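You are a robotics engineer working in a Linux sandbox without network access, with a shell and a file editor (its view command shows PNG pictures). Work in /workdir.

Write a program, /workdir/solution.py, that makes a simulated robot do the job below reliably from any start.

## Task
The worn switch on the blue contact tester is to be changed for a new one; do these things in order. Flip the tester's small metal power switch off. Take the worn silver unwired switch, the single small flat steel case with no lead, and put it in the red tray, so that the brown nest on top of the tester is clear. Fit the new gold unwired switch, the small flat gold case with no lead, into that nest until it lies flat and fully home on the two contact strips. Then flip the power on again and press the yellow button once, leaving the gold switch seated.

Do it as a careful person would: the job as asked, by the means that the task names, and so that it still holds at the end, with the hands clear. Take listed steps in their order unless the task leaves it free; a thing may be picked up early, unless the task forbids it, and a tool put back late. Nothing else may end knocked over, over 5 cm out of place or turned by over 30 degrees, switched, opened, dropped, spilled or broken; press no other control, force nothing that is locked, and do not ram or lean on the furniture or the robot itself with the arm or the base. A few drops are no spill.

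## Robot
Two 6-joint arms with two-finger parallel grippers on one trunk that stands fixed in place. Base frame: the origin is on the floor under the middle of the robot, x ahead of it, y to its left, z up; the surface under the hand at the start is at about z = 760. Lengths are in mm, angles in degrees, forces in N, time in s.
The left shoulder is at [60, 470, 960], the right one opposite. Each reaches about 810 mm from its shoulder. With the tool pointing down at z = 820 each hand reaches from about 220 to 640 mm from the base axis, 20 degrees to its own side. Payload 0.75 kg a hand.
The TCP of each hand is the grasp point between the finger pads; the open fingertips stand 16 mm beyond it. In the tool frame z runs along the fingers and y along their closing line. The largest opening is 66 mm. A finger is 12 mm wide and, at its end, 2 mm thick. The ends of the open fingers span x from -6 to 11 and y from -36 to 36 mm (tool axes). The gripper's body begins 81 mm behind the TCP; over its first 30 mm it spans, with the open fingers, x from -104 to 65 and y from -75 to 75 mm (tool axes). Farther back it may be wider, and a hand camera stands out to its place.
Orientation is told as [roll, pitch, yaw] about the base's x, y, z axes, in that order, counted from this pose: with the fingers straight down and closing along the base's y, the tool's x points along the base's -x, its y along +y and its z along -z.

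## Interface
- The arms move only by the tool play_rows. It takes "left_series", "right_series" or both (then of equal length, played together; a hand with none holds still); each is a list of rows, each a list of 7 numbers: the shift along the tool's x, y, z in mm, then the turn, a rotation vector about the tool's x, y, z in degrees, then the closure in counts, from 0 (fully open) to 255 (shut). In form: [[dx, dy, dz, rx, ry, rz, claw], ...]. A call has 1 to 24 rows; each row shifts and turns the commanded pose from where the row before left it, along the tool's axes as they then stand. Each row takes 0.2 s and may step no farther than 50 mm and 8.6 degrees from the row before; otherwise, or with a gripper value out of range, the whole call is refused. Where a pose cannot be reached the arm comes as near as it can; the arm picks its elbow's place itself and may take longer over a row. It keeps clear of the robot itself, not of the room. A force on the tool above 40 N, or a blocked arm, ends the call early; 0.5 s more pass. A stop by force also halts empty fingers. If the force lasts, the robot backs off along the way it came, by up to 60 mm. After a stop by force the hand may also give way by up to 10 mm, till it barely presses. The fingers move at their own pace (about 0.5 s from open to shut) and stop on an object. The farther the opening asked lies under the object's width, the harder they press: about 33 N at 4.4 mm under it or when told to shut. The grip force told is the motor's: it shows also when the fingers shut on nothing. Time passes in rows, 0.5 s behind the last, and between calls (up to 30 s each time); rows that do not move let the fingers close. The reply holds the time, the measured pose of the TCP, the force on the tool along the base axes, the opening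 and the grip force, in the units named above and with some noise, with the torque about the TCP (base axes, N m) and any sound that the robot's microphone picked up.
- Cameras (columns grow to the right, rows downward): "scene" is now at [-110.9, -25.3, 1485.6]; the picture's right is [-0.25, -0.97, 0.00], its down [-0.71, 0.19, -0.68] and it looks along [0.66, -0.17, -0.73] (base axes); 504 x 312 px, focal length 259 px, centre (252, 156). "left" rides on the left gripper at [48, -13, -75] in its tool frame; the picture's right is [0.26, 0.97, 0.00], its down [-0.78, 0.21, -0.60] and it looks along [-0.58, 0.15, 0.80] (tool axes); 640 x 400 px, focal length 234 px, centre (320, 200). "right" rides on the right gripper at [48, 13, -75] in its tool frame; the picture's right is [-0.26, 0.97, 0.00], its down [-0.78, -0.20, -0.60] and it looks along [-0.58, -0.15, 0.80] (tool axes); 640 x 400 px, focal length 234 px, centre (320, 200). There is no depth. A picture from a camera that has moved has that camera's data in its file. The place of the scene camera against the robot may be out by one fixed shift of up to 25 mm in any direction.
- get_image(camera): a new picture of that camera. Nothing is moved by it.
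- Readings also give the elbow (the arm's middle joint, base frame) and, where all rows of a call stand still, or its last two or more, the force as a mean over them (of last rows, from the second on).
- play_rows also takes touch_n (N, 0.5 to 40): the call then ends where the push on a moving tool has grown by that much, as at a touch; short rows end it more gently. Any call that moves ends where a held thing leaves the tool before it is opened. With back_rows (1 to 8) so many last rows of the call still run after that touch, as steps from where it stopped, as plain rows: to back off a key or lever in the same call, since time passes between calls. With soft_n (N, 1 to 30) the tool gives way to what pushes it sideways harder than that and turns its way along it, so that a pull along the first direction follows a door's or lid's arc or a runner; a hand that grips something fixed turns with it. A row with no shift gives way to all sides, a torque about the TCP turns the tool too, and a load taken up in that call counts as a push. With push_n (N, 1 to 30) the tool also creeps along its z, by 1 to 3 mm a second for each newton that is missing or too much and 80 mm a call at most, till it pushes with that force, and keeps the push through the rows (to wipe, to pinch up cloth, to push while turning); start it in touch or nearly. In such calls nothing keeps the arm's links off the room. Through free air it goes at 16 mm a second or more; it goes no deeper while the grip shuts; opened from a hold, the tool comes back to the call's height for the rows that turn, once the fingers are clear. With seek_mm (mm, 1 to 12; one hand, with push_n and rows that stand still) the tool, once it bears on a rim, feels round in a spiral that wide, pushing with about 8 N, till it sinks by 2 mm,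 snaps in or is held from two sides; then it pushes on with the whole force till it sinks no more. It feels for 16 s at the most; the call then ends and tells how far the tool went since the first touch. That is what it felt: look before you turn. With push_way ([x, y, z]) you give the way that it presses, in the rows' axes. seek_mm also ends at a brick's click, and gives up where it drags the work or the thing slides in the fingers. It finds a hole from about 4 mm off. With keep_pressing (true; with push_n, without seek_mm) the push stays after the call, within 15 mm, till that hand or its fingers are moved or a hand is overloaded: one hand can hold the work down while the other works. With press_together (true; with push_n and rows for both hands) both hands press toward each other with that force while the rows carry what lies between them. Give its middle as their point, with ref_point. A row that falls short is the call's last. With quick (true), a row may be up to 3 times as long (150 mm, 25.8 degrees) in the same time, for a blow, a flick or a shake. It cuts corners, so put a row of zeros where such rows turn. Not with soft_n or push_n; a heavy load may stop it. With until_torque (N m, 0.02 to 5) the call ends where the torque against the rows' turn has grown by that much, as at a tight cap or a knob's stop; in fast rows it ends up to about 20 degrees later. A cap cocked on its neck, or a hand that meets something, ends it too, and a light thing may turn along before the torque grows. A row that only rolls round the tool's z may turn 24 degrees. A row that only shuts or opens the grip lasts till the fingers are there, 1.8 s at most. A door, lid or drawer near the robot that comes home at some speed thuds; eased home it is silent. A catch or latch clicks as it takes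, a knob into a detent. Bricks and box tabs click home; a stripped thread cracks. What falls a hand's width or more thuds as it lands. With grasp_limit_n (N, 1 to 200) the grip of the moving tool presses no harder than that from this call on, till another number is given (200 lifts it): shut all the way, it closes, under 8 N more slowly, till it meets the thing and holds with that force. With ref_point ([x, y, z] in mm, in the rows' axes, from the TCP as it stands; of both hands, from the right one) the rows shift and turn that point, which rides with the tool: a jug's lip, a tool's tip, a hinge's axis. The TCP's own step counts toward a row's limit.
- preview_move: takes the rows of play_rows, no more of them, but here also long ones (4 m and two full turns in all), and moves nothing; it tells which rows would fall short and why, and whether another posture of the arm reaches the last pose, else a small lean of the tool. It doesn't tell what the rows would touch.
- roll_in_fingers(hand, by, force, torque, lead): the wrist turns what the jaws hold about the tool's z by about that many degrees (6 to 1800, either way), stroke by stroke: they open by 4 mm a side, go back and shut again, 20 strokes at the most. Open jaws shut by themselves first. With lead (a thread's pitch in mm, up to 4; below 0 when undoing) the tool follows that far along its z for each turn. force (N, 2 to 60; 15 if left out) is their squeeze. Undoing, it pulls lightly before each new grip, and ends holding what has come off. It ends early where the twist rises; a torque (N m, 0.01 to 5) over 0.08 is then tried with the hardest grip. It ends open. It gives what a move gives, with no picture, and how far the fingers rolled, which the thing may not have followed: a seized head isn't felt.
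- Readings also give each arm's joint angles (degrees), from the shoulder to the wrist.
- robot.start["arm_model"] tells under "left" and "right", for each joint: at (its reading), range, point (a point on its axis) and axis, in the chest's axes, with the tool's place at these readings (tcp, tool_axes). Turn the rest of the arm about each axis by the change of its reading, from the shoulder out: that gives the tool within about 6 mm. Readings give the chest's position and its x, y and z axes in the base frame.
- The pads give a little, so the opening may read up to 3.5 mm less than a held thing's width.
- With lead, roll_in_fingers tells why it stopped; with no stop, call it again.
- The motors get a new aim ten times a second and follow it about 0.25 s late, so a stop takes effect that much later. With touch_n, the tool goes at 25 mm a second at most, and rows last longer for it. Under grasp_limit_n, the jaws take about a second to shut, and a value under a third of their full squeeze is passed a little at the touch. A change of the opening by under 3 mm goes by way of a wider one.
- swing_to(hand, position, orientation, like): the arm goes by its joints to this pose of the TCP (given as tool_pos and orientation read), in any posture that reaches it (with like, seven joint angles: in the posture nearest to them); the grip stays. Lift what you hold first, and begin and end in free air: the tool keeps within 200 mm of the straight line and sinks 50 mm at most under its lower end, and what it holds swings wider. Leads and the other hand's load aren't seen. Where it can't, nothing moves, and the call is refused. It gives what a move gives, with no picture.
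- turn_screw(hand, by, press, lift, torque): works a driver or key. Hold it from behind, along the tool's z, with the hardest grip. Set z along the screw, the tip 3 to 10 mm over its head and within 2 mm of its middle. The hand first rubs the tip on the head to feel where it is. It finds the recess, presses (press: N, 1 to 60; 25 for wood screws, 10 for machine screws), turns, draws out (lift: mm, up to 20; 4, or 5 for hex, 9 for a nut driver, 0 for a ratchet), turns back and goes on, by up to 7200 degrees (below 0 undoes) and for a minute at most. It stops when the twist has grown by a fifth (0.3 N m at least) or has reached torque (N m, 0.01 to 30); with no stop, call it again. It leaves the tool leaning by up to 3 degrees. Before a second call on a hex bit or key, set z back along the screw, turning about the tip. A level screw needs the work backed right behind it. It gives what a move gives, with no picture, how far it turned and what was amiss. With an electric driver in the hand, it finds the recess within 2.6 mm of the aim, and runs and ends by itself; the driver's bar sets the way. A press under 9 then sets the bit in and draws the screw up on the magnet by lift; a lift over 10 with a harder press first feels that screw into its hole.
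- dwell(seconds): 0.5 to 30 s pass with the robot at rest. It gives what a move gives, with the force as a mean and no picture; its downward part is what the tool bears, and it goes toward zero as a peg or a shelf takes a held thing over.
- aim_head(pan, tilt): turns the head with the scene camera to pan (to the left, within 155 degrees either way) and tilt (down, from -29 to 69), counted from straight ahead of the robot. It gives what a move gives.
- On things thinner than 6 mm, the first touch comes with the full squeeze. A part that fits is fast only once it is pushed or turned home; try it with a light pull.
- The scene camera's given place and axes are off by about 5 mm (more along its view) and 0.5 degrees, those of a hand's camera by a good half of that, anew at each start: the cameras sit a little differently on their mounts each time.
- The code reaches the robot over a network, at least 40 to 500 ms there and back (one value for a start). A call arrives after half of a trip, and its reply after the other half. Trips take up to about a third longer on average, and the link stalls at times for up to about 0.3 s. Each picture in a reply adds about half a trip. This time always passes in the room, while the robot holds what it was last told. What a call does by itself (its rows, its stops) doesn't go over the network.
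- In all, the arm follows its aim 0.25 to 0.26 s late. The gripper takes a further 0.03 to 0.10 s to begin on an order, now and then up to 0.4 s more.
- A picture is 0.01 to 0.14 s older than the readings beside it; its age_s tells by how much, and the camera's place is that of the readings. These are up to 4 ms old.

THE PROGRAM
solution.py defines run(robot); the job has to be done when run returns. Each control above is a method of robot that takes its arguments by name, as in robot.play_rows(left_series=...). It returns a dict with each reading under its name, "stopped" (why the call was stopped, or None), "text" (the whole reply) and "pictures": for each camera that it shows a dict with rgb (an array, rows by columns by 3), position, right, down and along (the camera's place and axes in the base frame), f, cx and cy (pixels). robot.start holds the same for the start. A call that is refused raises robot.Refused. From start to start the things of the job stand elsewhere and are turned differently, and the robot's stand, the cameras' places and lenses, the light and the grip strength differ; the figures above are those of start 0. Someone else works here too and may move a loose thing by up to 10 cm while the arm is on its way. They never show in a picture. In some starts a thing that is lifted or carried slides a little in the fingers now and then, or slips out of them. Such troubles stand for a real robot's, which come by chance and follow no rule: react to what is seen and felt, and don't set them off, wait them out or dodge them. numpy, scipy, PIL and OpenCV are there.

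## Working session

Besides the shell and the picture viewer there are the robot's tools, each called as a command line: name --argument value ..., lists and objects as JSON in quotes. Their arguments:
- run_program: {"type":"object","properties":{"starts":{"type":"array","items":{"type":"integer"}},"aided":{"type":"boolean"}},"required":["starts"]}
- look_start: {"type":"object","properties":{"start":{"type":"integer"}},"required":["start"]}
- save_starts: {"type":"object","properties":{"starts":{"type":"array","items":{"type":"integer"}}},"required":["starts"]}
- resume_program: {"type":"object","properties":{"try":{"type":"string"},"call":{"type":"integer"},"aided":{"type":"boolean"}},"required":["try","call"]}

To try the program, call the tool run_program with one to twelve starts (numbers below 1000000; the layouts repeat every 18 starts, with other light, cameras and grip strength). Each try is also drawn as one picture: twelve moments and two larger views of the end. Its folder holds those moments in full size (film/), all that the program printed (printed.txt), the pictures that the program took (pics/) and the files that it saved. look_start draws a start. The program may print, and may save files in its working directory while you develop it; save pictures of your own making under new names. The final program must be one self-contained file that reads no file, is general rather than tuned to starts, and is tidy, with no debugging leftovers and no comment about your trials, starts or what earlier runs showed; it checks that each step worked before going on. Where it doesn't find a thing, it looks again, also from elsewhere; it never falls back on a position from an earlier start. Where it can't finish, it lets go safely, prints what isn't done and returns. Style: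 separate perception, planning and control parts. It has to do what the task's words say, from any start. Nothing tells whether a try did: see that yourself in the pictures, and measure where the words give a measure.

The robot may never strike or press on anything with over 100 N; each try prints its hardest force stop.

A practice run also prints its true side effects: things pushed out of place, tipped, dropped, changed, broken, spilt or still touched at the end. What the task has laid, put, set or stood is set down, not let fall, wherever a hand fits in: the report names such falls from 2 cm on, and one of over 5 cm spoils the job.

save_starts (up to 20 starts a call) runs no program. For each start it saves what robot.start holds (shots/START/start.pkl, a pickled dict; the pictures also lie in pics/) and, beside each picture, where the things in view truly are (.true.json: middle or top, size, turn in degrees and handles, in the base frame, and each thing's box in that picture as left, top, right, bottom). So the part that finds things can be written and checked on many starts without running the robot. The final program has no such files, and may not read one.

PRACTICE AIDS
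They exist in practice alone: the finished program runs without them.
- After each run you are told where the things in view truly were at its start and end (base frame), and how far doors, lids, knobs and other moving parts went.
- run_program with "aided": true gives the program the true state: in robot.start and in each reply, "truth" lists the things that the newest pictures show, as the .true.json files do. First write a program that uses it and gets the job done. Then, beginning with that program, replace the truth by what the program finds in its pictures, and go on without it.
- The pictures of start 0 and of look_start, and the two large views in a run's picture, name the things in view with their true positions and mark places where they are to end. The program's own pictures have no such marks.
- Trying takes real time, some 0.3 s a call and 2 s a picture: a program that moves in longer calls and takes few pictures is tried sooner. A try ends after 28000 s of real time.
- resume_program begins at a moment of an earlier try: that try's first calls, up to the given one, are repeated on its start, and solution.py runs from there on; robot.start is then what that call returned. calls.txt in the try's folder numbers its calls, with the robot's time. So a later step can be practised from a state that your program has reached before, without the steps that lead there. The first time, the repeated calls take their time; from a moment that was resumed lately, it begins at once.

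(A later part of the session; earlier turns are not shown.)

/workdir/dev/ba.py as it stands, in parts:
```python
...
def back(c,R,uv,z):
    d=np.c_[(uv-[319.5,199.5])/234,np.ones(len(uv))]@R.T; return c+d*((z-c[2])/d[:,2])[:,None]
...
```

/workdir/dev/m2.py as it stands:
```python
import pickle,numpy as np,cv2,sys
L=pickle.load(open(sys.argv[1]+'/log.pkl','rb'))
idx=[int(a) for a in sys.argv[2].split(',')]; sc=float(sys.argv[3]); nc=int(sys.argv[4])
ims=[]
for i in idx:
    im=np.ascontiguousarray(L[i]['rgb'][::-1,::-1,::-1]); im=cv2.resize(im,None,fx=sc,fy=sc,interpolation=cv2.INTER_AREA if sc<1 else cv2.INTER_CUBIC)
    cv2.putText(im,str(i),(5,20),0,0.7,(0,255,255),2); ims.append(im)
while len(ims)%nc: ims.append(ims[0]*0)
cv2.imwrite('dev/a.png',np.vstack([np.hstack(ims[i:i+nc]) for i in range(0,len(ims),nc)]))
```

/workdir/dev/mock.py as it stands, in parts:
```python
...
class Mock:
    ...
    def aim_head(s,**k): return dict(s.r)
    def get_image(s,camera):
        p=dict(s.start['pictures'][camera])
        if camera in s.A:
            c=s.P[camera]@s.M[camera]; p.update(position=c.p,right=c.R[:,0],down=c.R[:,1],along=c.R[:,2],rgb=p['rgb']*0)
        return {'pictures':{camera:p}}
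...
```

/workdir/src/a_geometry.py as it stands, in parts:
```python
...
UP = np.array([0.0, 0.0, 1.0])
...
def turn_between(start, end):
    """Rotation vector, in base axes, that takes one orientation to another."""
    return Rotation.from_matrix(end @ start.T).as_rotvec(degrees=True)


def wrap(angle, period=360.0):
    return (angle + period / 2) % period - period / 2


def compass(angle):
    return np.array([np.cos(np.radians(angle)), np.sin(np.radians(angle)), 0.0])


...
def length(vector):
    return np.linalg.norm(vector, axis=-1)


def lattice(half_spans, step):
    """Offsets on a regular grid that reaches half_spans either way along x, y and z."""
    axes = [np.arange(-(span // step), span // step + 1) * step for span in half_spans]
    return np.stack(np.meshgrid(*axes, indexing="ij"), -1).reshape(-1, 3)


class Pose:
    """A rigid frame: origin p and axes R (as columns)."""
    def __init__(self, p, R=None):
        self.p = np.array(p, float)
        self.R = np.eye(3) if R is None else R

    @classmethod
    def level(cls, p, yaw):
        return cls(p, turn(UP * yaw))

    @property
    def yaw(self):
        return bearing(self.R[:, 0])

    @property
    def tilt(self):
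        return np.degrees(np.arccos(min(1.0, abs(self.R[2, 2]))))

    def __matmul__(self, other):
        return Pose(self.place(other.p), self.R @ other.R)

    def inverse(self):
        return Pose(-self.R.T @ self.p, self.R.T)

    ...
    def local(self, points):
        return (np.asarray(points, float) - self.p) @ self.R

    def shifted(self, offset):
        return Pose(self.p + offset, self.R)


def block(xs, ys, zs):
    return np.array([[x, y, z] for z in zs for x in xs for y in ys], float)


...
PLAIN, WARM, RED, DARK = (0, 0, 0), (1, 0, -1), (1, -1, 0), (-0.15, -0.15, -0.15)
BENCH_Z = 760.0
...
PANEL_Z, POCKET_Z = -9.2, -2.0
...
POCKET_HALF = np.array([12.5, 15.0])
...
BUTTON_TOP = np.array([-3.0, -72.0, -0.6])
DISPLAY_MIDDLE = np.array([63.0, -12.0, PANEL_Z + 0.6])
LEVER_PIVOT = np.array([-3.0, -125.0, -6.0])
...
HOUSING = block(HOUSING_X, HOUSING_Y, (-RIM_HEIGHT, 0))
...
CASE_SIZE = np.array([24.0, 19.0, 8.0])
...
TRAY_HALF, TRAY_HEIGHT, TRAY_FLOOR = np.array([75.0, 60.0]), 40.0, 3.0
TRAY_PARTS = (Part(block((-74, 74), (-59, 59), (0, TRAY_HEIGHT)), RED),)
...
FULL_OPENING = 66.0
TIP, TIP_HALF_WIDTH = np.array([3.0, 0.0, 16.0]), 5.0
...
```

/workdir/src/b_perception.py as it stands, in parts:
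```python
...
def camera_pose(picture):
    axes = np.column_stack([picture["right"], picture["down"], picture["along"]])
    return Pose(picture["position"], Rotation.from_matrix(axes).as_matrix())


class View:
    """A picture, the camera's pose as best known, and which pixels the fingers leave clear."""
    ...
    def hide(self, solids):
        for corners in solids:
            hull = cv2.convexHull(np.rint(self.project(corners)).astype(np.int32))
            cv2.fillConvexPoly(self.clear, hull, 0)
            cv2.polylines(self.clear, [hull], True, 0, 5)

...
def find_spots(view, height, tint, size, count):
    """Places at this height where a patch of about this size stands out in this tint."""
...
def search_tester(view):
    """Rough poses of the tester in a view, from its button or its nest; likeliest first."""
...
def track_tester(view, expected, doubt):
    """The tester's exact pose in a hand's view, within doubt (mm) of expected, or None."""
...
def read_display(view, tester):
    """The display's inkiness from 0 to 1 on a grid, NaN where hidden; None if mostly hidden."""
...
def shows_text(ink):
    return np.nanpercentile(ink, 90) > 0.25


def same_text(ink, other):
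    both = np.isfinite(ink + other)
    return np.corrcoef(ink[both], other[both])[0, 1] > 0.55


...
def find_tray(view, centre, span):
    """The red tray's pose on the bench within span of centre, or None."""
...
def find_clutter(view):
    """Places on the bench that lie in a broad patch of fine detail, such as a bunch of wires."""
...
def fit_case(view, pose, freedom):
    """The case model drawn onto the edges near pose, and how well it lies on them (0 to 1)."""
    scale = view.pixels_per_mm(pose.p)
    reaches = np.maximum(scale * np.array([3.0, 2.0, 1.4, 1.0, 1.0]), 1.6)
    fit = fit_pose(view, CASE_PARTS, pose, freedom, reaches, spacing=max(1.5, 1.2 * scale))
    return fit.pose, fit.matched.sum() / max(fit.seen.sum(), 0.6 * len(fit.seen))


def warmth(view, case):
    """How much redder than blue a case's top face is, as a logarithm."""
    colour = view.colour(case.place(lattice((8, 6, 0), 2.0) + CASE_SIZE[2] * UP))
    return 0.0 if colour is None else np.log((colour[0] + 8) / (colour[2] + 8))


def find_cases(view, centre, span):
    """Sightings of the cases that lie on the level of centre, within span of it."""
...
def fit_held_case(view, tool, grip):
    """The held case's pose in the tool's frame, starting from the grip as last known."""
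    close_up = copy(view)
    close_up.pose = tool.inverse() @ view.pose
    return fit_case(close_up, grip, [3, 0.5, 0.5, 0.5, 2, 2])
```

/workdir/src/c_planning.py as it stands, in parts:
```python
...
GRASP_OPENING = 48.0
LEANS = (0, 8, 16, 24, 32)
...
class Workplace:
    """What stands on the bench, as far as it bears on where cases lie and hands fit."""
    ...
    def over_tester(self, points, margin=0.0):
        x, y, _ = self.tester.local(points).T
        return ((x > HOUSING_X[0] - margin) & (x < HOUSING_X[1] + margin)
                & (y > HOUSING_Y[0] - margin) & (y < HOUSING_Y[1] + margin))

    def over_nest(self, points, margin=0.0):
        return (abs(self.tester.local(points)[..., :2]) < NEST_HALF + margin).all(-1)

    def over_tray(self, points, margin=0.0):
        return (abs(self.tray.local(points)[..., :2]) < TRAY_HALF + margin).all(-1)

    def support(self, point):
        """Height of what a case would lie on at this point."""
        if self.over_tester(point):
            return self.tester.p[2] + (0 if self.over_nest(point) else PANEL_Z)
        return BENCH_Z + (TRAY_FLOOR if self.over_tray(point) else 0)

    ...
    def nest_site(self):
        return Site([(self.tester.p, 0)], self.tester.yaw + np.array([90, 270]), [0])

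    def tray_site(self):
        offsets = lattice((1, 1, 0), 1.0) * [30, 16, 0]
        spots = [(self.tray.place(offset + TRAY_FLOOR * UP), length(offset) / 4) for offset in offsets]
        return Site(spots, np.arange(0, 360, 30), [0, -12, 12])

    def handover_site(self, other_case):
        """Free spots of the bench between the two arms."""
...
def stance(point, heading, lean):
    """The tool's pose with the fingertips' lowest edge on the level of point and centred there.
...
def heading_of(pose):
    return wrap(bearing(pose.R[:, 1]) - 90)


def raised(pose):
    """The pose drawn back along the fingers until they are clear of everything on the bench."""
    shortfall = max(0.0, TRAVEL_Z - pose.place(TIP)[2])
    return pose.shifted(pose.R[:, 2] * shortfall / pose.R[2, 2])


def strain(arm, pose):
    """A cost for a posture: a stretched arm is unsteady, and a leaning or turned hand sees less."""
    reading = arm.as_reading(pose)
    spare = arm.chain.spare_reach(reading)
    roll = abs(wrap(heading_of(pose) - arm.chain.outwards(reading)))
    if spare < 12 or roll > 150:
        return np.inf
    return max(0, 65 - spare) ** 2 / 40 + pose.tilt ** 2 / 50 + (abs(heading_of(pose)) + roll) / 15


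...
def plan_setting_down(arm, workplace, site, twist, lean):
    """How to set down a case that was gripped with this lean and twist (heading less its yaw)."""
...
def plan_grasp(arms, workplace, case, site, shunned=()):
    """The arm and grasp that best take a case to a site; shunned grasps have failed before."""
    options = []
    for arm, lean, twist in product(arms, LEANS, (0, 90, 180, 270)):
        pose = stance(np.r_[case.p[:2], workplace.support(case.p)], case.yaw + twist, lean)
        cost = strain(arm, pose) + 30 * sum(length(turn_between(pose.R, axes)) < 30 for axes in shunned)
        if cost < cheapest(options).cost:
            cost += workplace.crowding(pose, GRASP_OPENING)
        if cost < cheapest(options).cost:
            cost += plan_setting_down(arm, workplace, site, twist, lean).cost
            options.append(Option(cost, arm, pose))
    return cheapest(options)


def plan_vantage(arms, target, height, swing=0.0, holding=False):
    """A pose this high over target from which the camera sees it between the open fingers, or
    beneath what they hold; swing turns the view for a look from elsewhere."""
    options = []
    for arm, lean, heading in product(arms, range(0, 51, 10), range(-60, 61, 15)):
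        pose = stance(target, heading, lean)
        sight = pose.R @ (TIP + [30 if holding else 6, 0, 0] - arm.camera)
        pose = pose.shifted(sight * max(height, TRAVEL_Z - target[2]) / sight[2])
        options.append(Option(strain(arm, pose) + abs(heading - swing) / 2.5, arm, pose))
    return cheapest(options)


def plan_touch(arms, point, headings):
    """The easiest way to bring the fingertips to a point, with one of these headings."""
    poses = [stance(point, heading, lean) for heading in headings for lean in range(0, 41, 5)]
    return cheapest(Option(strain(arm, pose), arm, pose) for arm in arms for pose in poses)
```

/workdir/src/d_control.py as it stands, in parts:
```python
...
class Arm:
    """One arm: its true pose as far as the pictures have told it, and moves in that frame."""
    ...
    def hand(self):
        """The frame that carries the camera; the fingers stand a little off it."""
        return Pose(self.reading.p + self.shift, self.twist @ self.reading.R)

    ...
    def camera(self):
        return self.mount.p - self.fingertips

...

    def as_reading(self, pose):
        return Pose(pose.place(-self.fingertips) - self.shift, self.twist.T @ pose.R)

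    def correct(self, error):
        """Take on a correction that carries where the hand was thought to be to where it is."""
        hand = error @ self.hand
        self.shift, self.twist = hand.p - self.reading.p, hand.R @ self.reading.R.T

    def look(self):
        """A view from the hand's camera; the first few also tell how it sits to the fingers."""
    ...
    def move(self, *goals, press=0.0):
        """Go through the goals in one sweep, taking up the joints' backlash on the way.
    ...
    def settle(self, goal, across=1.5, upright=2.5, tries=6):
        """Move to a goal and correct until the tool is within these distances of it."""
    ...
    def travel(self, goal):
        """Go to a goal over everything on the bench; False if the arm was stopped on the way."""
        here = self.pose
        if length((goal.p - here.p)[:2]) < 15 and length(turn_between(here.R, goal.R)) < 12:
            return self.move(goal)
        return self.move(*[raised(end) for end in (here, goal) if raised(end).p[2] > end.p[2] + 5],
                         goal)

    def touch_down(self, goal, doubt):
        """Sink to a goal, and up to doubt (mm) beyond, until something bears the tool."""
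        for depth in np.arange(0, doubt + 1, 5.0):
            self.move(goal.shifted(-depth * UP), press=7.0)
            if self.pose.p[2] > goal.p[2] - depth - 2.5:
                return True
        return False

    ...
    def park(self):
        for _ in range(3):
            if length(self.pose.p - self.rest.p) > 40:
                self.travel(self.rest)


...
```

```bash
cd /workdir && python3 - <<'EOF'
s=open('src/c_planning.py').read()
s=s.replace('''    return max(0, 65 - spare) ** 2 / 40 + pose.tilt ** 2 / 50 + (abs(heading_of(pose)) + roll) / 15
''','''    return (max(0, 65 - spare, spare - 270) ** 2 / 40 + pose.tilt ** 2 / 50
            + (abs(heading_of(pose)) + roll) / 15)
''')
s=s.replace('''def plan_vantage(''','''def plan_transfer(arms, workplace, case, goal, handover, shunned):
    """A grasp and a site: the goal itself, or the handover site if going direct is too awkward."""
    direct = plan_grasp(arms, workplace, case, goal, shunned)
    if direct.cost > 60:
        stopover = plan_grasp(arms, workplace, case, handover, shunned)
        onward = plan_grasp(arms, workplace, Pose.level(handover.spots[0][0], 90), goal)
        if stopover.cost + onward.cost + 30 < direct.cost:
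            return stopover, handover
    return direct, goal


def search_pattern(last_known, hints):
    """Points to look at for a lost thing: where it was, round there, then all over the bench."""
    around = [last_known + 90 * compass(angle) for angle in (180, 90, 270, 0)]
    everywhere = lattice((70, 280, 0), 70.0)[::2] + [340, 30, BENCH_Z]
    return [last_known, *hints, *around, *sorted(everywhere, key=lambda p: length(p - last_known))]


def plan_vantage(''')
s=s.replace("    for arm, lean, twist in product(arms, LEANS, (0, 90, 180, 270)):","    for lean, arm, twist in product(LEANS, arms, (0, 90, 180, 270)):")
open('src/c_planning.py','w').write(s)
s=open('src/b_perception.py').read()
s+='''

def fit_seated_case(view, tester):
    """Pose in the tester's frame of the case that lies about in the pocket, and the fit's share."""
    starts = [tester @ Pose.level(offset + POCKET_Z * UP, 90) for offset in lattice((2, 2, 0), 2.0)]
    pose, share = max((fit_case(view, start, [4, 4, 0.3, 4, 4, 10]) for start in starts),
                      key=lambda result: result[1])
    return tester.inverse() @ pose, share


def room_in_pocket(case):
    """The least gap between a case, given in the tester's frame, and the pocket's walls."""
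    corners = case.place(block((-0.5, 0.5), (-0.5, 0.5), [0]) * CASE_SIZE)
    return (POCKET_HALF - abs(corners[:, :2])).min()
'''
open('src/b_perception.py','w').write(s)
EOF
cat > src/e_job.py <<'EOF'


# ======================================================================================
# The job
# ======================================================================================

class Trouble(Exception):
    """A step cannot be finished."""


class Mishap(Exception):
    """A case was missed or lost, and has to be looked for again."""


class Job:
    """The steps of the job; each one looks at its own outcome before it returns."""

    def __init__(self, robot):
        self.robot = robot
        self.arms = [Arm(robot, side) for side in ("left", "right")]
        self.aligned = set()
        self.workplace = None
        self.whereabouts, self.hints = {}, {"silver": [], "gold": []}

    @property
    def tester(self):
        return self.workplace.tester

    # ---- looking ----

    def survey(self):
        """Find the tray and the tester from above, then the tester exactly with a hand's camera."""
        for arm in self.arms:
            arm.park()
        for pan, tilt in ((0, 47), (20, 42), (-20, 52), (0, 35)):
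            self.robot.aim_head(pan=pan, tilt=tilt)
            picture = self.robot.get_image(camera="scene")["pictures"]["scene"]
            view = View(picture, camera_pose(picture))
            tray = find_tray(view, np.array([400, 0, BENCH_Z]), 400)
            if tray is None:
                continue
            view.hide([tray.place(TRAY_PARTS[0].corners * 1.15)])
            for rough in search_tester(view):
                tester = self.confirm_tester(rough)
                if tester is not None:
                    view.pose = view.pose.shifted(tester.p - rough.p)
                    view.hide([tester.place(HOUSING)])
                    self.workplace = Workplace(tester, tray.shifted(tester.p - rough.p), find_clutter(view))
                    spots = [spot for spot in find_spots(view, BENCH_Z + 4, WARM, 30, 12)
                             if plan_touch(self.arms, spot, (-45, 0, 45)).cost < np.inf]
                    self.whereabouts = {"silver": tester.p, "gold": (spots + [tester.p])[0]}
                    self.hints["gold"] = spots[1:4]
                    return
            for arm in self.arms:
                arm.park()
        raise Trouble("the tester and the red tray were not both found")

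    def confirm_tester(self, rough):
        """The tester's level pose, by which all else is measured from here on, or None."""
        for swing in (0, -35):
            _, arm, pose = plan_vantage(self.arms, rough.place(TESTER_MIDDLE), 130, swing)
            if arm is None:
                break
            self.clear_way(arm)
            arm.travel(pose)
            seen = track_tester(arm.look(), rough, 45)
            if seen is not None:
                tester = Pose.level(np.r_[seen.p[:2], rough.p[2]], seen.yaw)
                arm.correct(tester @ seen.inverse())
                return tester
        return None

    def clear_way(self, arm):
        for other in self.arms:
            if other is not arm:
                other.park()

    def use(self, arm):
        """Make way for an arm and, the first time, measure it against the tester."""
        self.clear_way(arm)
        if arm not in self.aligned:
            self.view_tester(arm, 45, height=120, swings=(30, -30, 0))
            self.view_tester(arm, 15)
            self.aligned.add(arm)

    def sight(self, arm, doubt):
        """A view for which the tester has set the arm's pose right, or None if it is not made out."""
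        view = arm.look()
        seen = track_tester(view, self.tester, doubt) or track_tester(view, self.tester, 30)
        if seen is None:
            return None
        error = self.tester @ seen.inverse()
        arm.correct(error)
        view.pose = error @ view.pose
        return view

    def sight_firmly(self, arm, doubt):
        view = self.sight(arm, doubt)
        if view is None:
            raise Mishap("the tester was not made out")
        return view

    def view_tester(self, arm, doubt, height=75, swings=(0, 30, -30), target=TESTER_MIDDLE):
        """A good view of the tester's top between the wide open fingers."""
        for attempt, swing in enumerate(swings):
            arm.travel(plan_vantage([arm], self.tester.place(target), height + 20 * attempt, swing).pose)
            arm.grip(FULL_OPENING)
            view = self.sight(arm, doubt)
            if view is not None:
                return view
        raise Trouble(f"the {arm.side} camera does not make out the tester")

    def display(self, arm):
        for swings in ((0, 30, -30), (30, -30), (-30, 0)):
            view = self.view_tester(arm, 15, swings=swings, target=DISPLAY_MIDDLE - [15, 0, 0])
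            ink = read_display(view, self.tester)
            if ink is not None:
                return ink
        raise Trouble("the display cannot be read")

    def cases_near(self, view, point, span):
        """Sightings of cases round a point, each on whatever it would lie on there."""
        place, sightings = self.workplace, []
        levels = [BENCH_Z + (TRAY_FLOOR if place.over_tray(point) else 0)]
        if place.over_tester(point, span):
            levels += [self.tester.p[2], self.tester.p[2] + PANEL_Z]
        for level in levels:
            sightings += [sighting for sighting in find_cases(view, np.r_[point[:2], level], span)
                          if abs(place.support(sighting.pose.p) - level) < 4 and sighting.quality > 1.45]
        return sightings

    def locate(self, metal):
        """Look for the silver or the gold case until it is seen."""
        last_known = self.whereabouts[metal]
        for number, point in enumerate(search_pattern(last_known, self.hints[metal])):
            point = np.r_[point[:2], self.workplace.support(point)]
            near_tester = self.workplace.over_tester(point, 30)
            at_work = [arm for arm in self.arms if not arm.parked]
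            swing = (0, 30, -15)[number % 3]
            option = plan_vantage(at_work, point, 70, swing)
            if option.cost > 45:
                option = plan_vantage(self.arms, point, 70, swing)
            if option.cost == np.inf:
                continue
            arm = option.arm
            self.use(arm)
            arm.travel(option.pose)
            arm.grip(FULL_OPENING)
            view = near_tester and self.sight(arm, 15) or arm.look()
            sightings = [sighting for sighting in self.cases_near(view, point, 130)
                         if (sighting.warmth > 0.3) == (metal == "gold")]
            if sightings:
                case = max(sightings, key=lambda sighting:
                           sighting.quality - length(sighting.pose.p - last_known) / 400).pose
                self.whereabouts[metal] = case.p
                return case
        raise Trouble(f"the {metal} switch was not found")

    def locate_tray(self, arm):
        """Look for the tray beneath the case in the hand."""
        for number, point in enumerate(search_pattern(self.workplace.tray.p, [])[:6]):
            option = plan_vantage([arm], point, 150, (0, 30, -30)[number % 3], holding=True)
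            if option.cost < np.inf:
                self.carry(arm, option.pose)
                tray = find_tray(arm.look(), point, 140)
                if tray is not None:
                    self.workplace.tray = Pose.level(np.r_[tray.p[:2], BENCH_Z], tray.yaw)
                    return True
        return False

    def gold_is_seated(self, arm):
        view = self.view_tester(arm, 10, height=45, target=np.zeros(3))
        case, share = fit_seated_case(view, self.tester)
        return (share > 0.5 and room_in_pocket(case) > 0.3 and case.tilt < 4
                and warmth(view, self.tester @ case) > 0.25)

    # ---- the tester's controls ----

    def switch_power(self, on):
        lever = self.tester.place(LEVER_PIVOT + 12 * UP)
        cost, arm, pose = plan_touch(self.arms, lever, self.tester.yaw + np.array([-90, -75, -60, 60, 75, 90]))
        if cost == np.inf:
            raise Trouble("the power switch is out of reach")
        self.use(arm)
        for beyond in (2, 4, 6, 6):
            self.flip_lever(arm, pose.R, 1 if on else -1, beyond)
            if shows_text(self.display(arm)) == on:
                return
        raise Trouble("the display does not follow the power switch")

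    def flip_lever(self, arm, axes, way, beyond):
        """Draw the lever over with the pad of the finger behind it, to beyond (mm) its middle."""
        opening = 36.0
        behind = -np.sign(way * self.tester.R[:, 0] @ axes[:, 1])
        pad = TIP + [0, behind * opening / 2, -6]

        def pad_at(along, height):
            return Pose(self.tester.place(LEVER_PIVOT + [way * along, 0, height]) - axes @ pad, axes)

        arm.travel(pad_at(-20, 42))
        self.sight(arm, 15)
        arm.grip(opening)
        arm.settle(pad_at(-20, 18), across=2.0, upright=3.0)
        self.sight(arm, 6)
        arm.move(pad_at(-15, 17))
        arm.settle(pad_at(-13, 17), across=2.0)
        arm.move(pad_at(-5, 17))
        arm.move(pad_at(beyond, 17))
        arm.move(pad_at(-8, 22), pad_at(-8, 45))

    def press_button(self):
        top = self.tester.place(BUTTON_TOP)
        cost, arm, pose = plan_touch(self.arms, top, range(-45, 46, 15))
        if cost == np.inf:
            raise Trouble("the yellow button is out of reach")
        self.use(arm)
        before = self.display(arm)
        for press in (8, 14):
            arm.travel(pose.shifted(22 * UP))
            self.sight(arm, 15)
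            arm.grip(0)
            arm.settle(pose.shifted(7 * UP), across=2.0)
            arm.move(pose.shifted(-4 * UP), press=press)
            sunk = pose.p[2] - arm.pose.p[2]
            arm.move(pose.shifted(30 * UP))
            if not same_text(before, self.display(arm)):
                return
            if sunk > 3.0:
                break
        raise Trouble("the display does not answer the yellow button")

    # ---- the cases ----

    def aim_at_case(self, arm, grasp, case, span):
        """Look at a case from close by; returns it and the grasp moved along with it."""
        on_tester = self.workplace.over_tester(case.p)
        view = self.sight_firmly(arm, 12) if on_tester else arm.look()
        sightings = self.cases_near(view, case.p, span)
        if not sightings:
            raise Mishap("the case is no longer there")
        seen = max(sightings, key=lambda sighting: sighting.quality).pose
        turned = wrap(seen.yaw - case.yaw, 180)
        if abs(turned) > 25:
            raise Mishap("the case has been turned")
        foot = np.r_[seen.p[:2], self.workplace.support(seen.p)]
        return (Pose.level(foot, case.yaw + turned),
                stance(foot, heading_of(grasp) + turned, grasp.tilt))

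    def pick(self, arm, grasp, case):
        """Take hold of a case and lift it; returns its pose in the tool's frame."""
        arm.travel(grasp.shifted(28 * UP))
        arm.grip(GRASP_OPENING)
        case, grasp = self.aim_at_case(arm, grasp, case, 25)
        arm.settle(grasp.shifted(12 * UP), across=2.5, upright=4.0)
        if self.workplace.over_nest(case.p):
            # The fingertips stay above the rim, or they would close on the nest itself.
            case, grasp = self.aim_at_case(arm, grasp, case, 12)
            arm.settle(grasp.shifted(1.8 * UP), across=2.0, upright=1.3)
        else:
            for _ in range(3):
                if arm.touch_down(grasp, 15):
                    arm.correct(Pose((grasp.p - arm.pose.p) * UP))
                case, grasp = self.aim_at_case(arm, grasp, case, 15)
                if (abs(arm.pose.local(grasp.p)) < [2.5, 4, 3]).all():
                    break
                arm.settle(grasp.shifted(8 * UP), upright=3.0)

        arm.grip(0)
        grip = arm.pose.inverse() @ Pose.level(case.p, case.yaw + heading_of(arm.pose) - heading_of(grasp))
        grip.p[1] = 0.0
        if not -4.5 < arm.opening - abs(grip.R[1]) @ CASE_SIZE < 2.5:
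            raise Mishap("the fingers did not close squarely on the case")
        return grip

    def carry(self, arm, goal):
        for _ in range(3):
            whole = arm.travel(goal)
            if not arm.holding:
                raise Mishap("the case slipped from the fingers")
            if whole:
                break

    def let_go(self, arm):
        """Open the fingers a little and draw them back."""
        arm.grip(max(arm.opening + 10, 30))
        clear = arm.pose.shifted(14 * UP)
        arm.move(clear, raised(clear))

    def set_down(self, arm, grip, site):
        """Put the held case on the bench or the tray's floor; False if the arm cannot."""
        twist, lean = wrap(heading_of(grip.inverse())), grip.tilt
        cost, _, pose = plan_setting_down(arm, self.workplace, site, twist, lean)
        if cost == np.inf:
            return False
        self.carry(arm, pose.shifted(16 * UP))
        arm.settle(pose.shifted(12 * UP), across=4.0, upright=5.0)
        arm.touch_down(pose.shifted(4 * UP), 25)
        return True

    def seat(self, arm, grip):
        """Lower the held case into the pocket, steering by where it and the nest are seen."""
        twist, lean = wrap(heading_of(grip.inverse())), grip.tilt
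        cost, _, pose = plan_setting_down(arm, self.workplace, self.workplace.nest_site(), twist, lean)
        if cost == np.inf:
            return False

        def aim(doubt):
            """The tool's pose that centres the case, and the room that the case has now."""
            nonlocal grip
            view = self.sight_firmly(arm, doubt)
            if not arm.holding:
                raise Mishap("the case slipped from the fingers")
            seen, share = fit_held_case(view, arm.pose, grip)
            grip = seen if share > 0.4 else grip
            miss = (self.tester.p - pose.place(grip.p)) * [1, 1, 0]
            return pose.shifted(miss), room_in_pocket(self.tester.inverse() @ arm.pose @ grip)

        self.carry(arm, pose.shifted(25 * UP))
        goal, _ = aim(15)
        arm.settle(goal.shifted(8 * UP))
        goal, _ = aim(5)
        for _ in range(4):
            arm.settle(goal.shifted(6 * UP), across=0.9)
            arm.touch_down(goal.shifted(-1 * UP), 5)
            goal, room = aim(4)
            if room > 1.1:
                break
        return True

    def bring(self, metal, arrived):
        """Take the silver case to the tray or the gold one to the nest, until it has arrived."""
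        shunned = []
        other = "gold" if metal == "silver" else "silver"
        for _ in range(10):
            case = self.locate(metal)
            if arrived(case):
                return
            place = self.workplace
            handover = place.handover_site(self.whereabouts[other])
            goal = place.nest_site() if metal == "gold" else place.tray_site()
            (cost, arm, grasp), site = plan_transfer(self.arms, place, case, goal, handover, shunned)
            if cost == np.inf:
                raise Trouble(f"the {metal} switch lies out of reach")
            self.use(arm)
            try:
                grip = self.pick(arm, grasp, case)
                if site is handover:
                    done = False
                elif metal == "gold":
                    done = self.seat(arm, grip)
                else:
                    done = self.locate_tray(arm) and self.set_down(arm, grip, place.tray_site())
                if not done:
                    self.set_down(arm, grip, place.handover_site(self.whereabouts[other]))
            except Mishap as mishap:
                print(f"{metal} switch: {mishap}; looking again")
                shunned.append(grasp.R)
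            self.whereabouts[metal] = arm.pose.place(TIP)
            self.let_go(arm)
        raise Trouble(f"the {metal} switch could not be put in its place")

    def discard_silver(self):
        self.bring("silver", lambda case: self.workplace.over_tray(case.p, -12))

    def fit_gold(self):
        def arrived(case):
            arm = next(arm for arm in self.arms if not arm.parked)
            return self.workplace.over_nest(case.p) and self.gold_is_seated(arm)

        self.bring("gold", arrived)

    def withdraw(self):
        for arm in self.arms:
            arm.park()
            arm.grip(FULL_OPENING)


def run(robot):
    job = Job(robot)
    steps = [("find the tester", job.survey),
             ("switch the power off", lambda: job.switch_power(False)),
             ("put the silver switch in the red tray", job.discard_silver),
             ("seat the gold switch in the nest", job.fit_gold),
             ("switch the power on", lambda: job.switch_power(True)),
             ("press the yellow button", job.press_button)]
    try:
        while steps:
            steps[0][1]()
            print("done:", steps.pop(0)[0])
    except (Trouble, robot.Refused) as trouble:
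        print(f"stopped because {trouble}; not done:", ", ".join(name for name, _ in steps))
    job.withdraw()
EOF
python3 - <<'EOF'
s=open('/workdir/src/a_geometry.py').read()
s=s.replace("DISPLAY_MIDDLE =","TESTER_MIDDLE = np.array([20.0, -50.0, 0.0])\nDISPLAY_MIDDLE =")
open('/workdir/src/a_geometry.py','w').write(s)
s=open('/workdir/src/d_control.py').read()
s=s.replace('''    def as_reading(self, pose):''','''    @property
    def parked(self):
        return length(self.pose.p - self.rest.p) < 40

    def as_reading(self, pose):''').replace("            if length(self.pose.p - self.rest.p) > 40:\n","            if not self.parked:\n")
open('/workdir/src/d_control.py','w').write(s)
EOF
cat > dev/z_debug.py <<'EOF'


# ---- dev only ----
import pickle as _pk, functools as _ft, builtins as _b
np.set_printoptions(suppress=True,linewidth=200,precision=1)
_LOG=[]; _T=[]; _S={}
def _d(*a): _T.append(' '.join(str(x) for x in a))
def print(*a): _d('PRINT',*a); _b.print(*a) if not str(a[0]).startswith('done') else None
def _P(p): return 'None' if p is None else f'{p.p} y{p.yaw:.1f} t{p.tilt:.1f}'
def _tip(a):
    W=_S['job'].workplace
    p=a.pose.place(TIP); return f"{a.side[0]} tip{p if W is None else W.tester.local(p)} h{heading_of(a.pose):.0f} l{a.pose.tilt:.0f} w{a.opening}"
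def _wrap(owner,name,after=None,before=None):
    f=owner[name] if isinstance(owner,dict) else getattr(owner,name)
    def g(*a,**k):
        if before: before(*a,**k)
        r=f(*a,**k)
        if after: after(r,*a,**k)
        return r
    owner.__setitem__(name,g) if isinstance(owner,dict) else setattr(owner,name,g)
def _look(v,a):
    _S['n']+=1
    _LOG.append(dict(view=v,n=_S['n'],side=a.side,arm=a,tool_cam=v.pose.inverse()@a.pose,opening=a.opening,truth=_S.get('truth')))
    _d(f' look#{len(_LOG)-1}',_tip(a))
def _take(r,a,reply):
    if reply.get('stopped') or any('out of reach' in k for k in reply): _d('  STOP',reply.get('stopped'),[k for k in reply if 'reach' in k],reply[a.side+'_force'])
    snd=[(k,reply[k]) for k in reply if 'sound' in k or 'heard' in k]
    if snd: _d('  SOUND',snd)
    _S['clock']=reply['clock']; _S['F']=reply[a.side+'_force']
    if 'truth' in reply: _S['truth']=reply['truth']
def _loc(p):
    W=_S['job'].workplace; return _P(p if W is None or p is None else W.tester.inverse()@p)
_G=globals()
_wrap(Arm,'look',_look); _wrap(Arm,'take_in',_take)
_wrap(Arm,'calibrate',lambda r,a,p:_d('  fingers',a.side,a.fingertips))
_wrap(Arm,'correct',None,lambda a,e:_d('  correct',e.place(a.pose.p)-a.pose.p,turn_between(np.eye(3),e.R)))
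_wrap(Arm,'move',lambda r,a,*g,**k:_d(f'   move t{_S["clock"]}',_tip(a),'miss',a.pose.p-g[-1].p,k or '',_S['F'] if k else ''))
_wrap(Arm,'touch_down',lambda r,a,g,d:_d('  touch',r))
_wrap(Arm,'grip',lambda r,a,o:_d('  grip',round(o),_tip(a)))
_wrap(_G,'track_tester',lambda r,v,e,d:_d('  TRACK FAIL',d) if r is None else None)
_wrap(_G,'find_tray',lambda r,*a:_d('  tray',_loc(r)))
_wrap(_G,'find_cases',lambda r,v,c,s:_d('  cases',round(c[2]),*[f'| {_loc(x.pose)} q{x.quality:.2f} w{x.warmth:.2f}' for x in sorted(r,key=lambda x:-x.quality)[:2]]))
_wrap(_G,'fit_held_case',lambda r,v,t,g:_d('  held',g.p,'->',r[0].p,turn_between(g.R,r[0].R),f'{r[1]:.2f}',_loc(t@r[0])))
_wrap(_G,'fit_seated_case',lambda r,v,t:_d('  seated',_P(r[0]),f'share {r[1]:.2f} room {room_in_pocket(r[0]):.1f} warm {warmth(v,t@r[0]):.2f}'))
_wrap(_G,'read_display',lambda r,*a:_d('  ink',None if r is None else f'{np.nanpercentile(r,90):.2f} seen {np.isfinite(r).mean():.2f}'))
_wrap(_G,'same_text',lambda r,a,b:_d('  corr',np.corrcoef(a[np.isfinite(a+b)],b[np.isfinite(a+b)])[0,1]))
_wrap(_G,'plan_transfer',lambda r,*a:_d('PLAN',f'{r[0].cost:.0f}',r[0].arm and (r[0].arm.side,round(heading_of(r[0].pose)),round(r[0].pose.tilt)),'direct' if r[1] is a[3] else 'handover'))
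for _n in('locate','locate_tray','flip_lever','press_button','pick','set_down','seat','let_go','gold_is_seated','use'):
    _wrap(Job,_n,None,lambda *a,_n=_n,**k:_d(_n.upper(),*[x for x in a if isinstance(x,str)]))
_wrap(Job,'__init__',None,lambda j,r:_S.update(job=j,n=0))
_run=run
def run(robot):
    try: _run(robot)
    finally:
        open('trace.txt','w').write('\n'.join(_T)+'\n')
        W=_S['job'].workplace
        out=[dict(rgb=e['view'].rgb.astype(np.uint8),pose=(e['view'].pose.p,e['view'].pose.R),f=e['view'].focal,c=e['view'].centre,tool_cam=(e['tool_cam'].p,e['tool_cam'].R),opening=e['opening'],side=e['side']) for e in _LOG]
        _pk.dump(out,open('log.pkl','wb')); _pk.dump(W and (W.tester.p,W.tester.R),open('tester.pkl','wb'))
EOF
cat > dev/build.sh <<'EOF'
#!/bin/bash
# usage: build.sh [files to append]
cd /workdir
cat src/[a-z]*.py "$@" > solution.py
python3 -m py_compile solution.py && wc -l solution.py
EOF
dev/build.sh dev/z_debug.py; python3 -m pyflakes solution.py 2>&1 | head; python3 dev/mock.py 2 2>&1 | tail -5
```

```text
1419 solution.py
python3.13: No module named pyflakes
stopped because the tester and the red tray were not both found; not done: find the tester, switch the power off, put the silver switch in the red tray, seat the gold switch in the nest, switch the power on, press the yellow button
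```

```bash
cd /workdir && sed -i "s/_d('  fingers',a.side,a.fingertips)/_d('  fingers',a.side,a.fingertips,'mount err',(a.reading.inverse()@camera_pose(p)).p-a.mount.p)/" dev/z_debug.py && dev/build.sh dev/z_debug.py
```

```text
1419 solution.py
```

run_program --starts '[2]' --aided true

```text
start 2: the program ran to its end; ended at 156 s after 108 calls; force stops 0; side effects: none; picture: runs/012_start2/film.png
truly, at the start (base frame, mm): tester power switch middle [501.0, 7.0, 839.0], turned to 18.0 degrees (shut -18.0, open 18.0); unwired switch middle [500.0, 115.0, 836.0], turned -90.0 degrees; red parts tray top [320.0, -120.0, 763.0], turned -90.0 degrees; unwired switch middle [340.0, 100.0, 764.0], turned -90.0 degrees; tester nest top [500.0, 132.0, 830.0], turned -90.0 degrees; test button middle [497.0, 60.0, 827.0], slid to -0.0 (shut 0.0, open 4.0); parts tray middle [320.0, -120.0, 780.0], turned -90.0 degrees; heat dial middle [514.0, -231.0, 845.0], turned to 0.0 degrees (shut 0.0, open 180.0); wired switch middle [314.0, 449.0, 843.0], turned -47.0 degrees
truly, at the end (base frame, mm): tester power switch middle [501.0, 7.0, 839.0], turned to 18.0 degrees (shut -18.0, open 18.0); unwired switch middle [338.0, -90.0, 768.0], turned 178.0 degrees; red parts tray top [320.0, -120.0, 763.0], turned -90.0 degrees; unwired switch middle [499.0, 131.0, 834.0], turned -90.0 degrees; tester nest top [500.0, 132.0, 830.0], turned -90.0 degrees; test button middle [497.0, 60.0, 827.0], slid to -0.0 (shut 0.0, open 4.0); wired switch middle [346.0, 544.0, 858.0], turned -72.0 degrees; wired switch middle [328.0, 596.0, 870.0], turned -100.0 degrees; cooling fan switch middle [510.0, -286.0, 852.0], turned to -18.0 degrees (shut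 -18.0, open 18.0); white sleeve bunch middle [475.0, 458.0, 822.0], turned -87.0 degrees; wired switch middle [401.0, 566.0, 858.0], turned -91.0 degrees; switch bunch middle [464.0, 509.0, 821.0], turned -90.0 degrees; switch bunch middle [473.0, 430.0, 789.0], turned -90.0 degrees; heat dial middle [514.0, -231.0, 845.0], turned to 0.0 degrees (shut 0.0, open 180.0); wired switch middle [386.0, 598.0, 857.0], turned -75.0 degrees; wired switch middle [310.0, 563.0, 789.0], turned -81.0 degrees
truly, parts that move: tester power switch turns from -18 (shut) to 18 (open) degrees: 18 at the start, -18 to 18 on the way, 18 at the end; test button slides from 0 (shut) to 4 (open) mm: -0 at the start, -0 to 4 on the way, -0 at the end; heat dial turns from 0 (shut) to 180 (open) degrees: 0 at the start, 0 to 0 on the way, 0 at the end; cooling fan switch turns from -18 (shut) to 18 (open) degrees: -18 at the start, -18 to -18 on the way, -18 at the end
```

```bash
cd /workdir && cat runs/012_start2/trace.txt | sed -E 's/ +/ /g; s/\[ /[/g; s/ \]/]/g' | grep -v '^ move' | cut -c1-170; python3 dev/m2.py runs/012_start2 7,10,11,15,16,18,19,21,26 0.8 3
```

```text
 tray [323.4 -125.8 759.8] y89.9 t0.0
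 fingers left [-2.7 0.4 7.] mount err [0.4 -0.1 0.1]
 look#0 l tip[408.2 59.5 950.1] h0 l19 w65.9
 correct [3.2 2.9 4.3] [-1.2 1.4 -0.]
PRINT done: find the tester
USE
 grip 66 l tip[-95.2 -65.9 114.2] h-0 l19 w65.9
 fingers left [-2.7 0.4 7.1] mount err [-0. -0.3 0.2]
 look#1 l tip[-95.7 -65.9 114.6] h-0 l19 w65.9
 correct [-0.5 -0.1 -0.4] [0.1 0.1 0.1]
 grip 66 l tip[-51.7 -61.4 77.4] h-0 l20 w65.9
 fingers left [-2.7 0.4 7.] mount err [0.4 -0.2 0.]
 look#2 l tip[-51.7 -61.9 77.4] h-0 l20 w65.9
 correct [-0.4 2.5 0.5] [-0.1 -0.2 0.1]
FLIP_LEVER
 fingers left [-2.7 0.4 7.] mount err [0.6 0. -0.2]
 look#3 l tip[4.4 -136.2 29.3] h-58 l25 w65.9
 correct [6.5 6. 2.8] [-0.4 -1.4 0.4]
 grip 36 l tip[12. -131.6 32.7] h-57 l26 w35.8
 look#4 l tip[2.1 -135.9 5.5] h-58 l25 w35.8
 correct [0.5 -0. 0.5] [-0. 0.2 0.]
 SOUND [('heard', 'click')]
 grip 66 l tip[-27.1 -21.2 70.8] h-0 l20 w65.9
 look#5 l tip[-27.4 -21.1 70.6] h-0 l20 w65.9
 correct [-8.1 -6.3 -3.1] [0.4 1.1 -0.2]
 ink 0.02 seen 1.00
PRINT done: switch the power off
LOCATE silver
USE
 grip 66 l tip[-47.4 -7.9 74.7] h-0 l11 w65.9
 look#6 l tip[-47.8 -8. 74.6] h-0 l11 w65.9
 correct [0.3 -0.9 1.] [-0.6 -0.2 -0.1]
 cases 760 | [33.1 -93.4 -72.] y157.7 t0.1 q1.50 w0.94 | [32. -68.2 -72.] y7.2 t0.2 q1.36 w0.13
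 cases 832 | [0.6 -16.4 0.] y89.6 t1.3 q2.27 w0.03 | [73.5 -74.3 0.] y90.4 t0.1 q1.68 w0.08
 cases 823 | [5.6 -19.3 -9.2] y178.8 t0.2 q2.02 w0.03 | [70. -69.9 -9.2] y-154.0 t0.2 q1.57 w0.08
PLAN 47 ('left', 2, 8) direct
USE
PICK
 grip 48 l tip[-0.3 -15.9 33.5] h2 l8 w48.0
 look#7 l tip[-0.3 -15.6 33.5] h2 l8 w48.0
 correct [0.1 1.4 0.4] [-0.1 -0.1 -0.]
 cases 760 | [7.3 -18. -72.1] y179.1 t0.4 q1.71 w0.78 | [7.5 4.6 -72.] y55.4 t0.1 q1.05 w0.74
 cases 832 | [0.4 -16.2 0.2] y90.0 t1.8 q1.97 w0.02 | [4.8 -39.3 -0.] y54.5 t0.2 q1.11 w0.09
 cases 823 | [3.8 -18.7 -9.1] y-179.9 t1.7 q1.78 w0.03 | [-18.2 -18.6 -9.2] y-129.0 t0.4 q1.07 w0.77
 look#8 l tip[0.2 -16.8 9.6] h2 l8 w48.0
 correct [0.1 -0. 0.3] [0.1 0.1 0.1]
 cases 760 | [12.9 -14.2 -72.] y177.0 t0.2 q1.42 w0.79
 cases 832 | [0.7 -17.1 0.3] y90.7 t4.3 q1.95 w0.03
 cases 823 | [6. -12. -9.4] y1.5 t3.5 q1.57 w0.02 | [5.9 -19.4 -9.4] y-179.6 t4.9 q1.52 w0.01
 grip 0 l tip[1.4 -18. 4.2] h3 l8 w23.0
LOCATE_TRAY
 look#9 l tip[-267.6 -200.5 77.8] h-45 l20 w23.0
 tray [-172.6 -249.2 -72.4] y90.4 t0.0
SET_DOWN
 touch True
LET_GO
 grip 33 l tip[-175.9 -221. -64.2] h-90 l20 w33.0
LOCATE silver
USE
 grip 66 l tip[-277.1 -177.8 43.7] h-31 l20 w65.9
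 look#10 l tip[-277.7 -177.6 43.5] h-31 l20 w65.9
 cases 763 | [-162.6 -219. -69.] y-2.5 t0.4 q2.05 w0.16 | [-97.6 -326.9 -69.] y144.1 t0.0 q1.39 w0.69
 cases 832 | [-62.1 -163.2 -0.1] y97.1 t0.1 q1.42 w-0.02 | [-223.4 -266.7 0.] y96.6 t0.4 q1.41 w0.99
 cases 823 | [-212.9 -277.6 -9.2] y96.3 t0.2 q1.45 w1.01 | [-273.8 -179.2 -9.3] y89.0 t2.0 q1.40 w0.85
PRINT done: put the silver switch in the red tray
LOCATE gold
USE
 grip 66 l tip[-215. -35.9 43.7] h0 l0 w65.9
 look#11 l tip[-215.2 -36.1 43.6] h0 l1 w65.9
 cases 760 | [-159.5 -23.3 -72.] y89.0 t0.3 q2.30 w0.56 | [-66.2 52.4 -72.1] y-177.6 t0.2 q1.17 w-0.07
 cases 832 | [-235.8 -131.1 -0.1] y178.9 t2.3 q1.44 w0.81 | [-199.5 -132.4 -0.] y112.7 t0.2 q1.32 w0.75
 cases 823 | [-194.7 -138.5 -9.2] y4.3 t0.4 q1.35 w0.77 | [-226.5 -136.3 -9.2] y149.2 t0.6 q1.27 w0.79
PLAN 10 ('left', 1, 8) direct
USE
PICK
 grip 48 l tip[-162.4 -19.7 -44.7] h1 l8 w48.0
 look#12 l tip[-162.9 -19.6 -45.] h1 l8 w48.0
 cases 760 | [-159.1 -26.1 -72.] y89.1 t0.5 q1.91 w0.56 | [-163.1 -7.9 -72.] y93.3 t0.5 q1.08 w0.00
 touch True
 correct [0. 0. 0.1] [0. 0. 0.]
 look#13 l tip[-159.9 -26.3 -71.4] h1 l8 w47.0
 cases 760 | [-159. -26.5 -72.2] y89.1 t0.4 q1.84 w0.55
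 grip 0 l tip[-159.9 -29.8 -71.5] h1 l8 w23.0
SEAT
 look#14 l tip[-3.3 0.1 19.4] h2 l7 w23.0
 correct [-0.4 -0.8 0.2] [0.1 0.1 0.1]
 held [2.3 0. 16.6] -> [0.6 0.1 16.5] [0. -2.7 -0.4] 0.86 [-1.3 -0.6 19.5] y90.5 t2.0
 look#15 l tip[-3.2 0.9 8.] h2 l8 w23.0
 correct [-0.2 0.5 0.1] [-0. -0.1 0.1]
 held [0.6 0.1 16.5] -> [0.5 -0. 16.5] [-0. -0.9 -0.] 0.79 [-0.8 1.3 8.1] y90.3 t3.8
 touch True
 look#16 l tip[-2.3 -1.1 -1.5] h2 l8 w23.0
 correct [-0.1 0. 0.3] [-0. -0. -0.]
 held [0.5 -0. 16.5] -> [0.4 -0.3 16.5] [-0. -0.7 0.1] 0.95 [0.3 -1.4 -1.4] y90.5 t4.2
LET_GO
 grip 33 l tip[-2.1 -0.2 -0.8] h2 l8 w25.3
LOCATE gold
USE
 grip 66 l tip[-47.6 -10.9 72.6] h0 l10 w65.9
 look#17 l tip[-47.9 -11.1 72.8] h0 l10 w65.9
 correct [0.6 -1.5 -1.3] [0.1 0.1 -0.2]
 cases 760 | [27.1 37.6 -72.] y1.1 t0.2 q1.43 w0.66 | [49.4 0.6 -72.] y0.8 t0.4 q1.34 w0.56
 cases 832 | [-1.7 -1.4 0.] y90.8 t0.6 q1.92 w0.56 | [47.7 -44.5 0.] y90.8 t0.4 q1.66 w0.06
 cases 823 | [84.8 -77.2 -9.2] y92.4 t0.4 q1.72 w0.07 | [5.5 0.5 -9.2] y89.6 t0.7 q1.71 w0.56
GOLD_IS_SEATED
 grip 66 l tip[-28.9 -6.7 48.8] h-0 l10 w65.9
 look#18 l tip[-29.3 -7. 48.6] h-0 l10 w65.9
 correct [-0.3 0.7 0.3] [0.1 -0.1 0.1]
 seated [0.1 -1. -2.] y90.2 t2.6 share 0.96 room 2.0 warm 0.56
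PRINT done: seat the gold switch in the nest
USE
FLIP_LEVER
 look#19 l tip[-4.5 -118.6 31.] h-58 l30 w65.9
 correct [7.5 8. 1.1] [0.1 -1.3 0.5]
 grip 36 l tip[4.6 -112. 32.6] h-57 l31 w35.8
 look#20 l tip[-8. -116.8 4.9] h-58 l29 w35.8
 correct [0.7 -0.3 0.9] [0.1 0.3 0.3]
 SOUND [('heard', 'click')]
 grip 66 l tip[-25.1 -21. 71.4] h0 l20 w65.9
 look#21 l tip[-25.7 -21.2 71.1] h0 l20 w65.9
 correct [-7.8 -6.6 -3.5] [0.1 1.1 -0.8]
 ink 0.72 seen 1.00
PRINT done: switch the power on
PRESS_BUTTON
USE
 grip 66 l tip[-21.7 -22.9 71.5] h0 l20 w65.9
 look#22 l tip[-21.8 -23.1 71.5] h0 l20 w65.9
 correct [-0.6 0.7 -0.4] [0. -0.1 -0.]
 ink 0.74 seen 1.00
 look#23 l tip[-0.9 -73.4 26.4] h-30 l21 w65.9
 correct [3.4 3.4 2.] [-0.2 -0.6 0.2]
 grip 0 l tip[4.9 -71.4 29.3] h-29 l22 w0.0
 SOUND [('heard', 'click')]
 grip 66 l tip[-25.2 -20.7 68.] h0 l20 w65.9
 look#24 l tip[-25.7 -20.6 67.9] h0 l20 w65.9
 correct [-3.1 -4.1 -1.8] [0.2 0.7 -0.2]
 ink 0.71 seen 1.00
 corr -0.11160257068035892
PRINT done: press the yellow button
 grip 66 l tip[-228.8 225.7 211.3] h-0 l1 w65.9
 grip 66 r tip[-253.5 -482.6 209.] h-0 l1 w65.9Traceback (most recent call last):
  File "/workdir/dev/m2.py", line 6, in <module>
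    im=np.ascontiguousarray(L[i]['rgb'][::-1,::-1,::-1]); im=cv2.resize(im,None,fx=sc,fy=sc,interpolation=cv2.INTER_AREA if sc<1 else cv2.INTER_CUBIC)
                            ~^^^
IndexError: list index out of range
```

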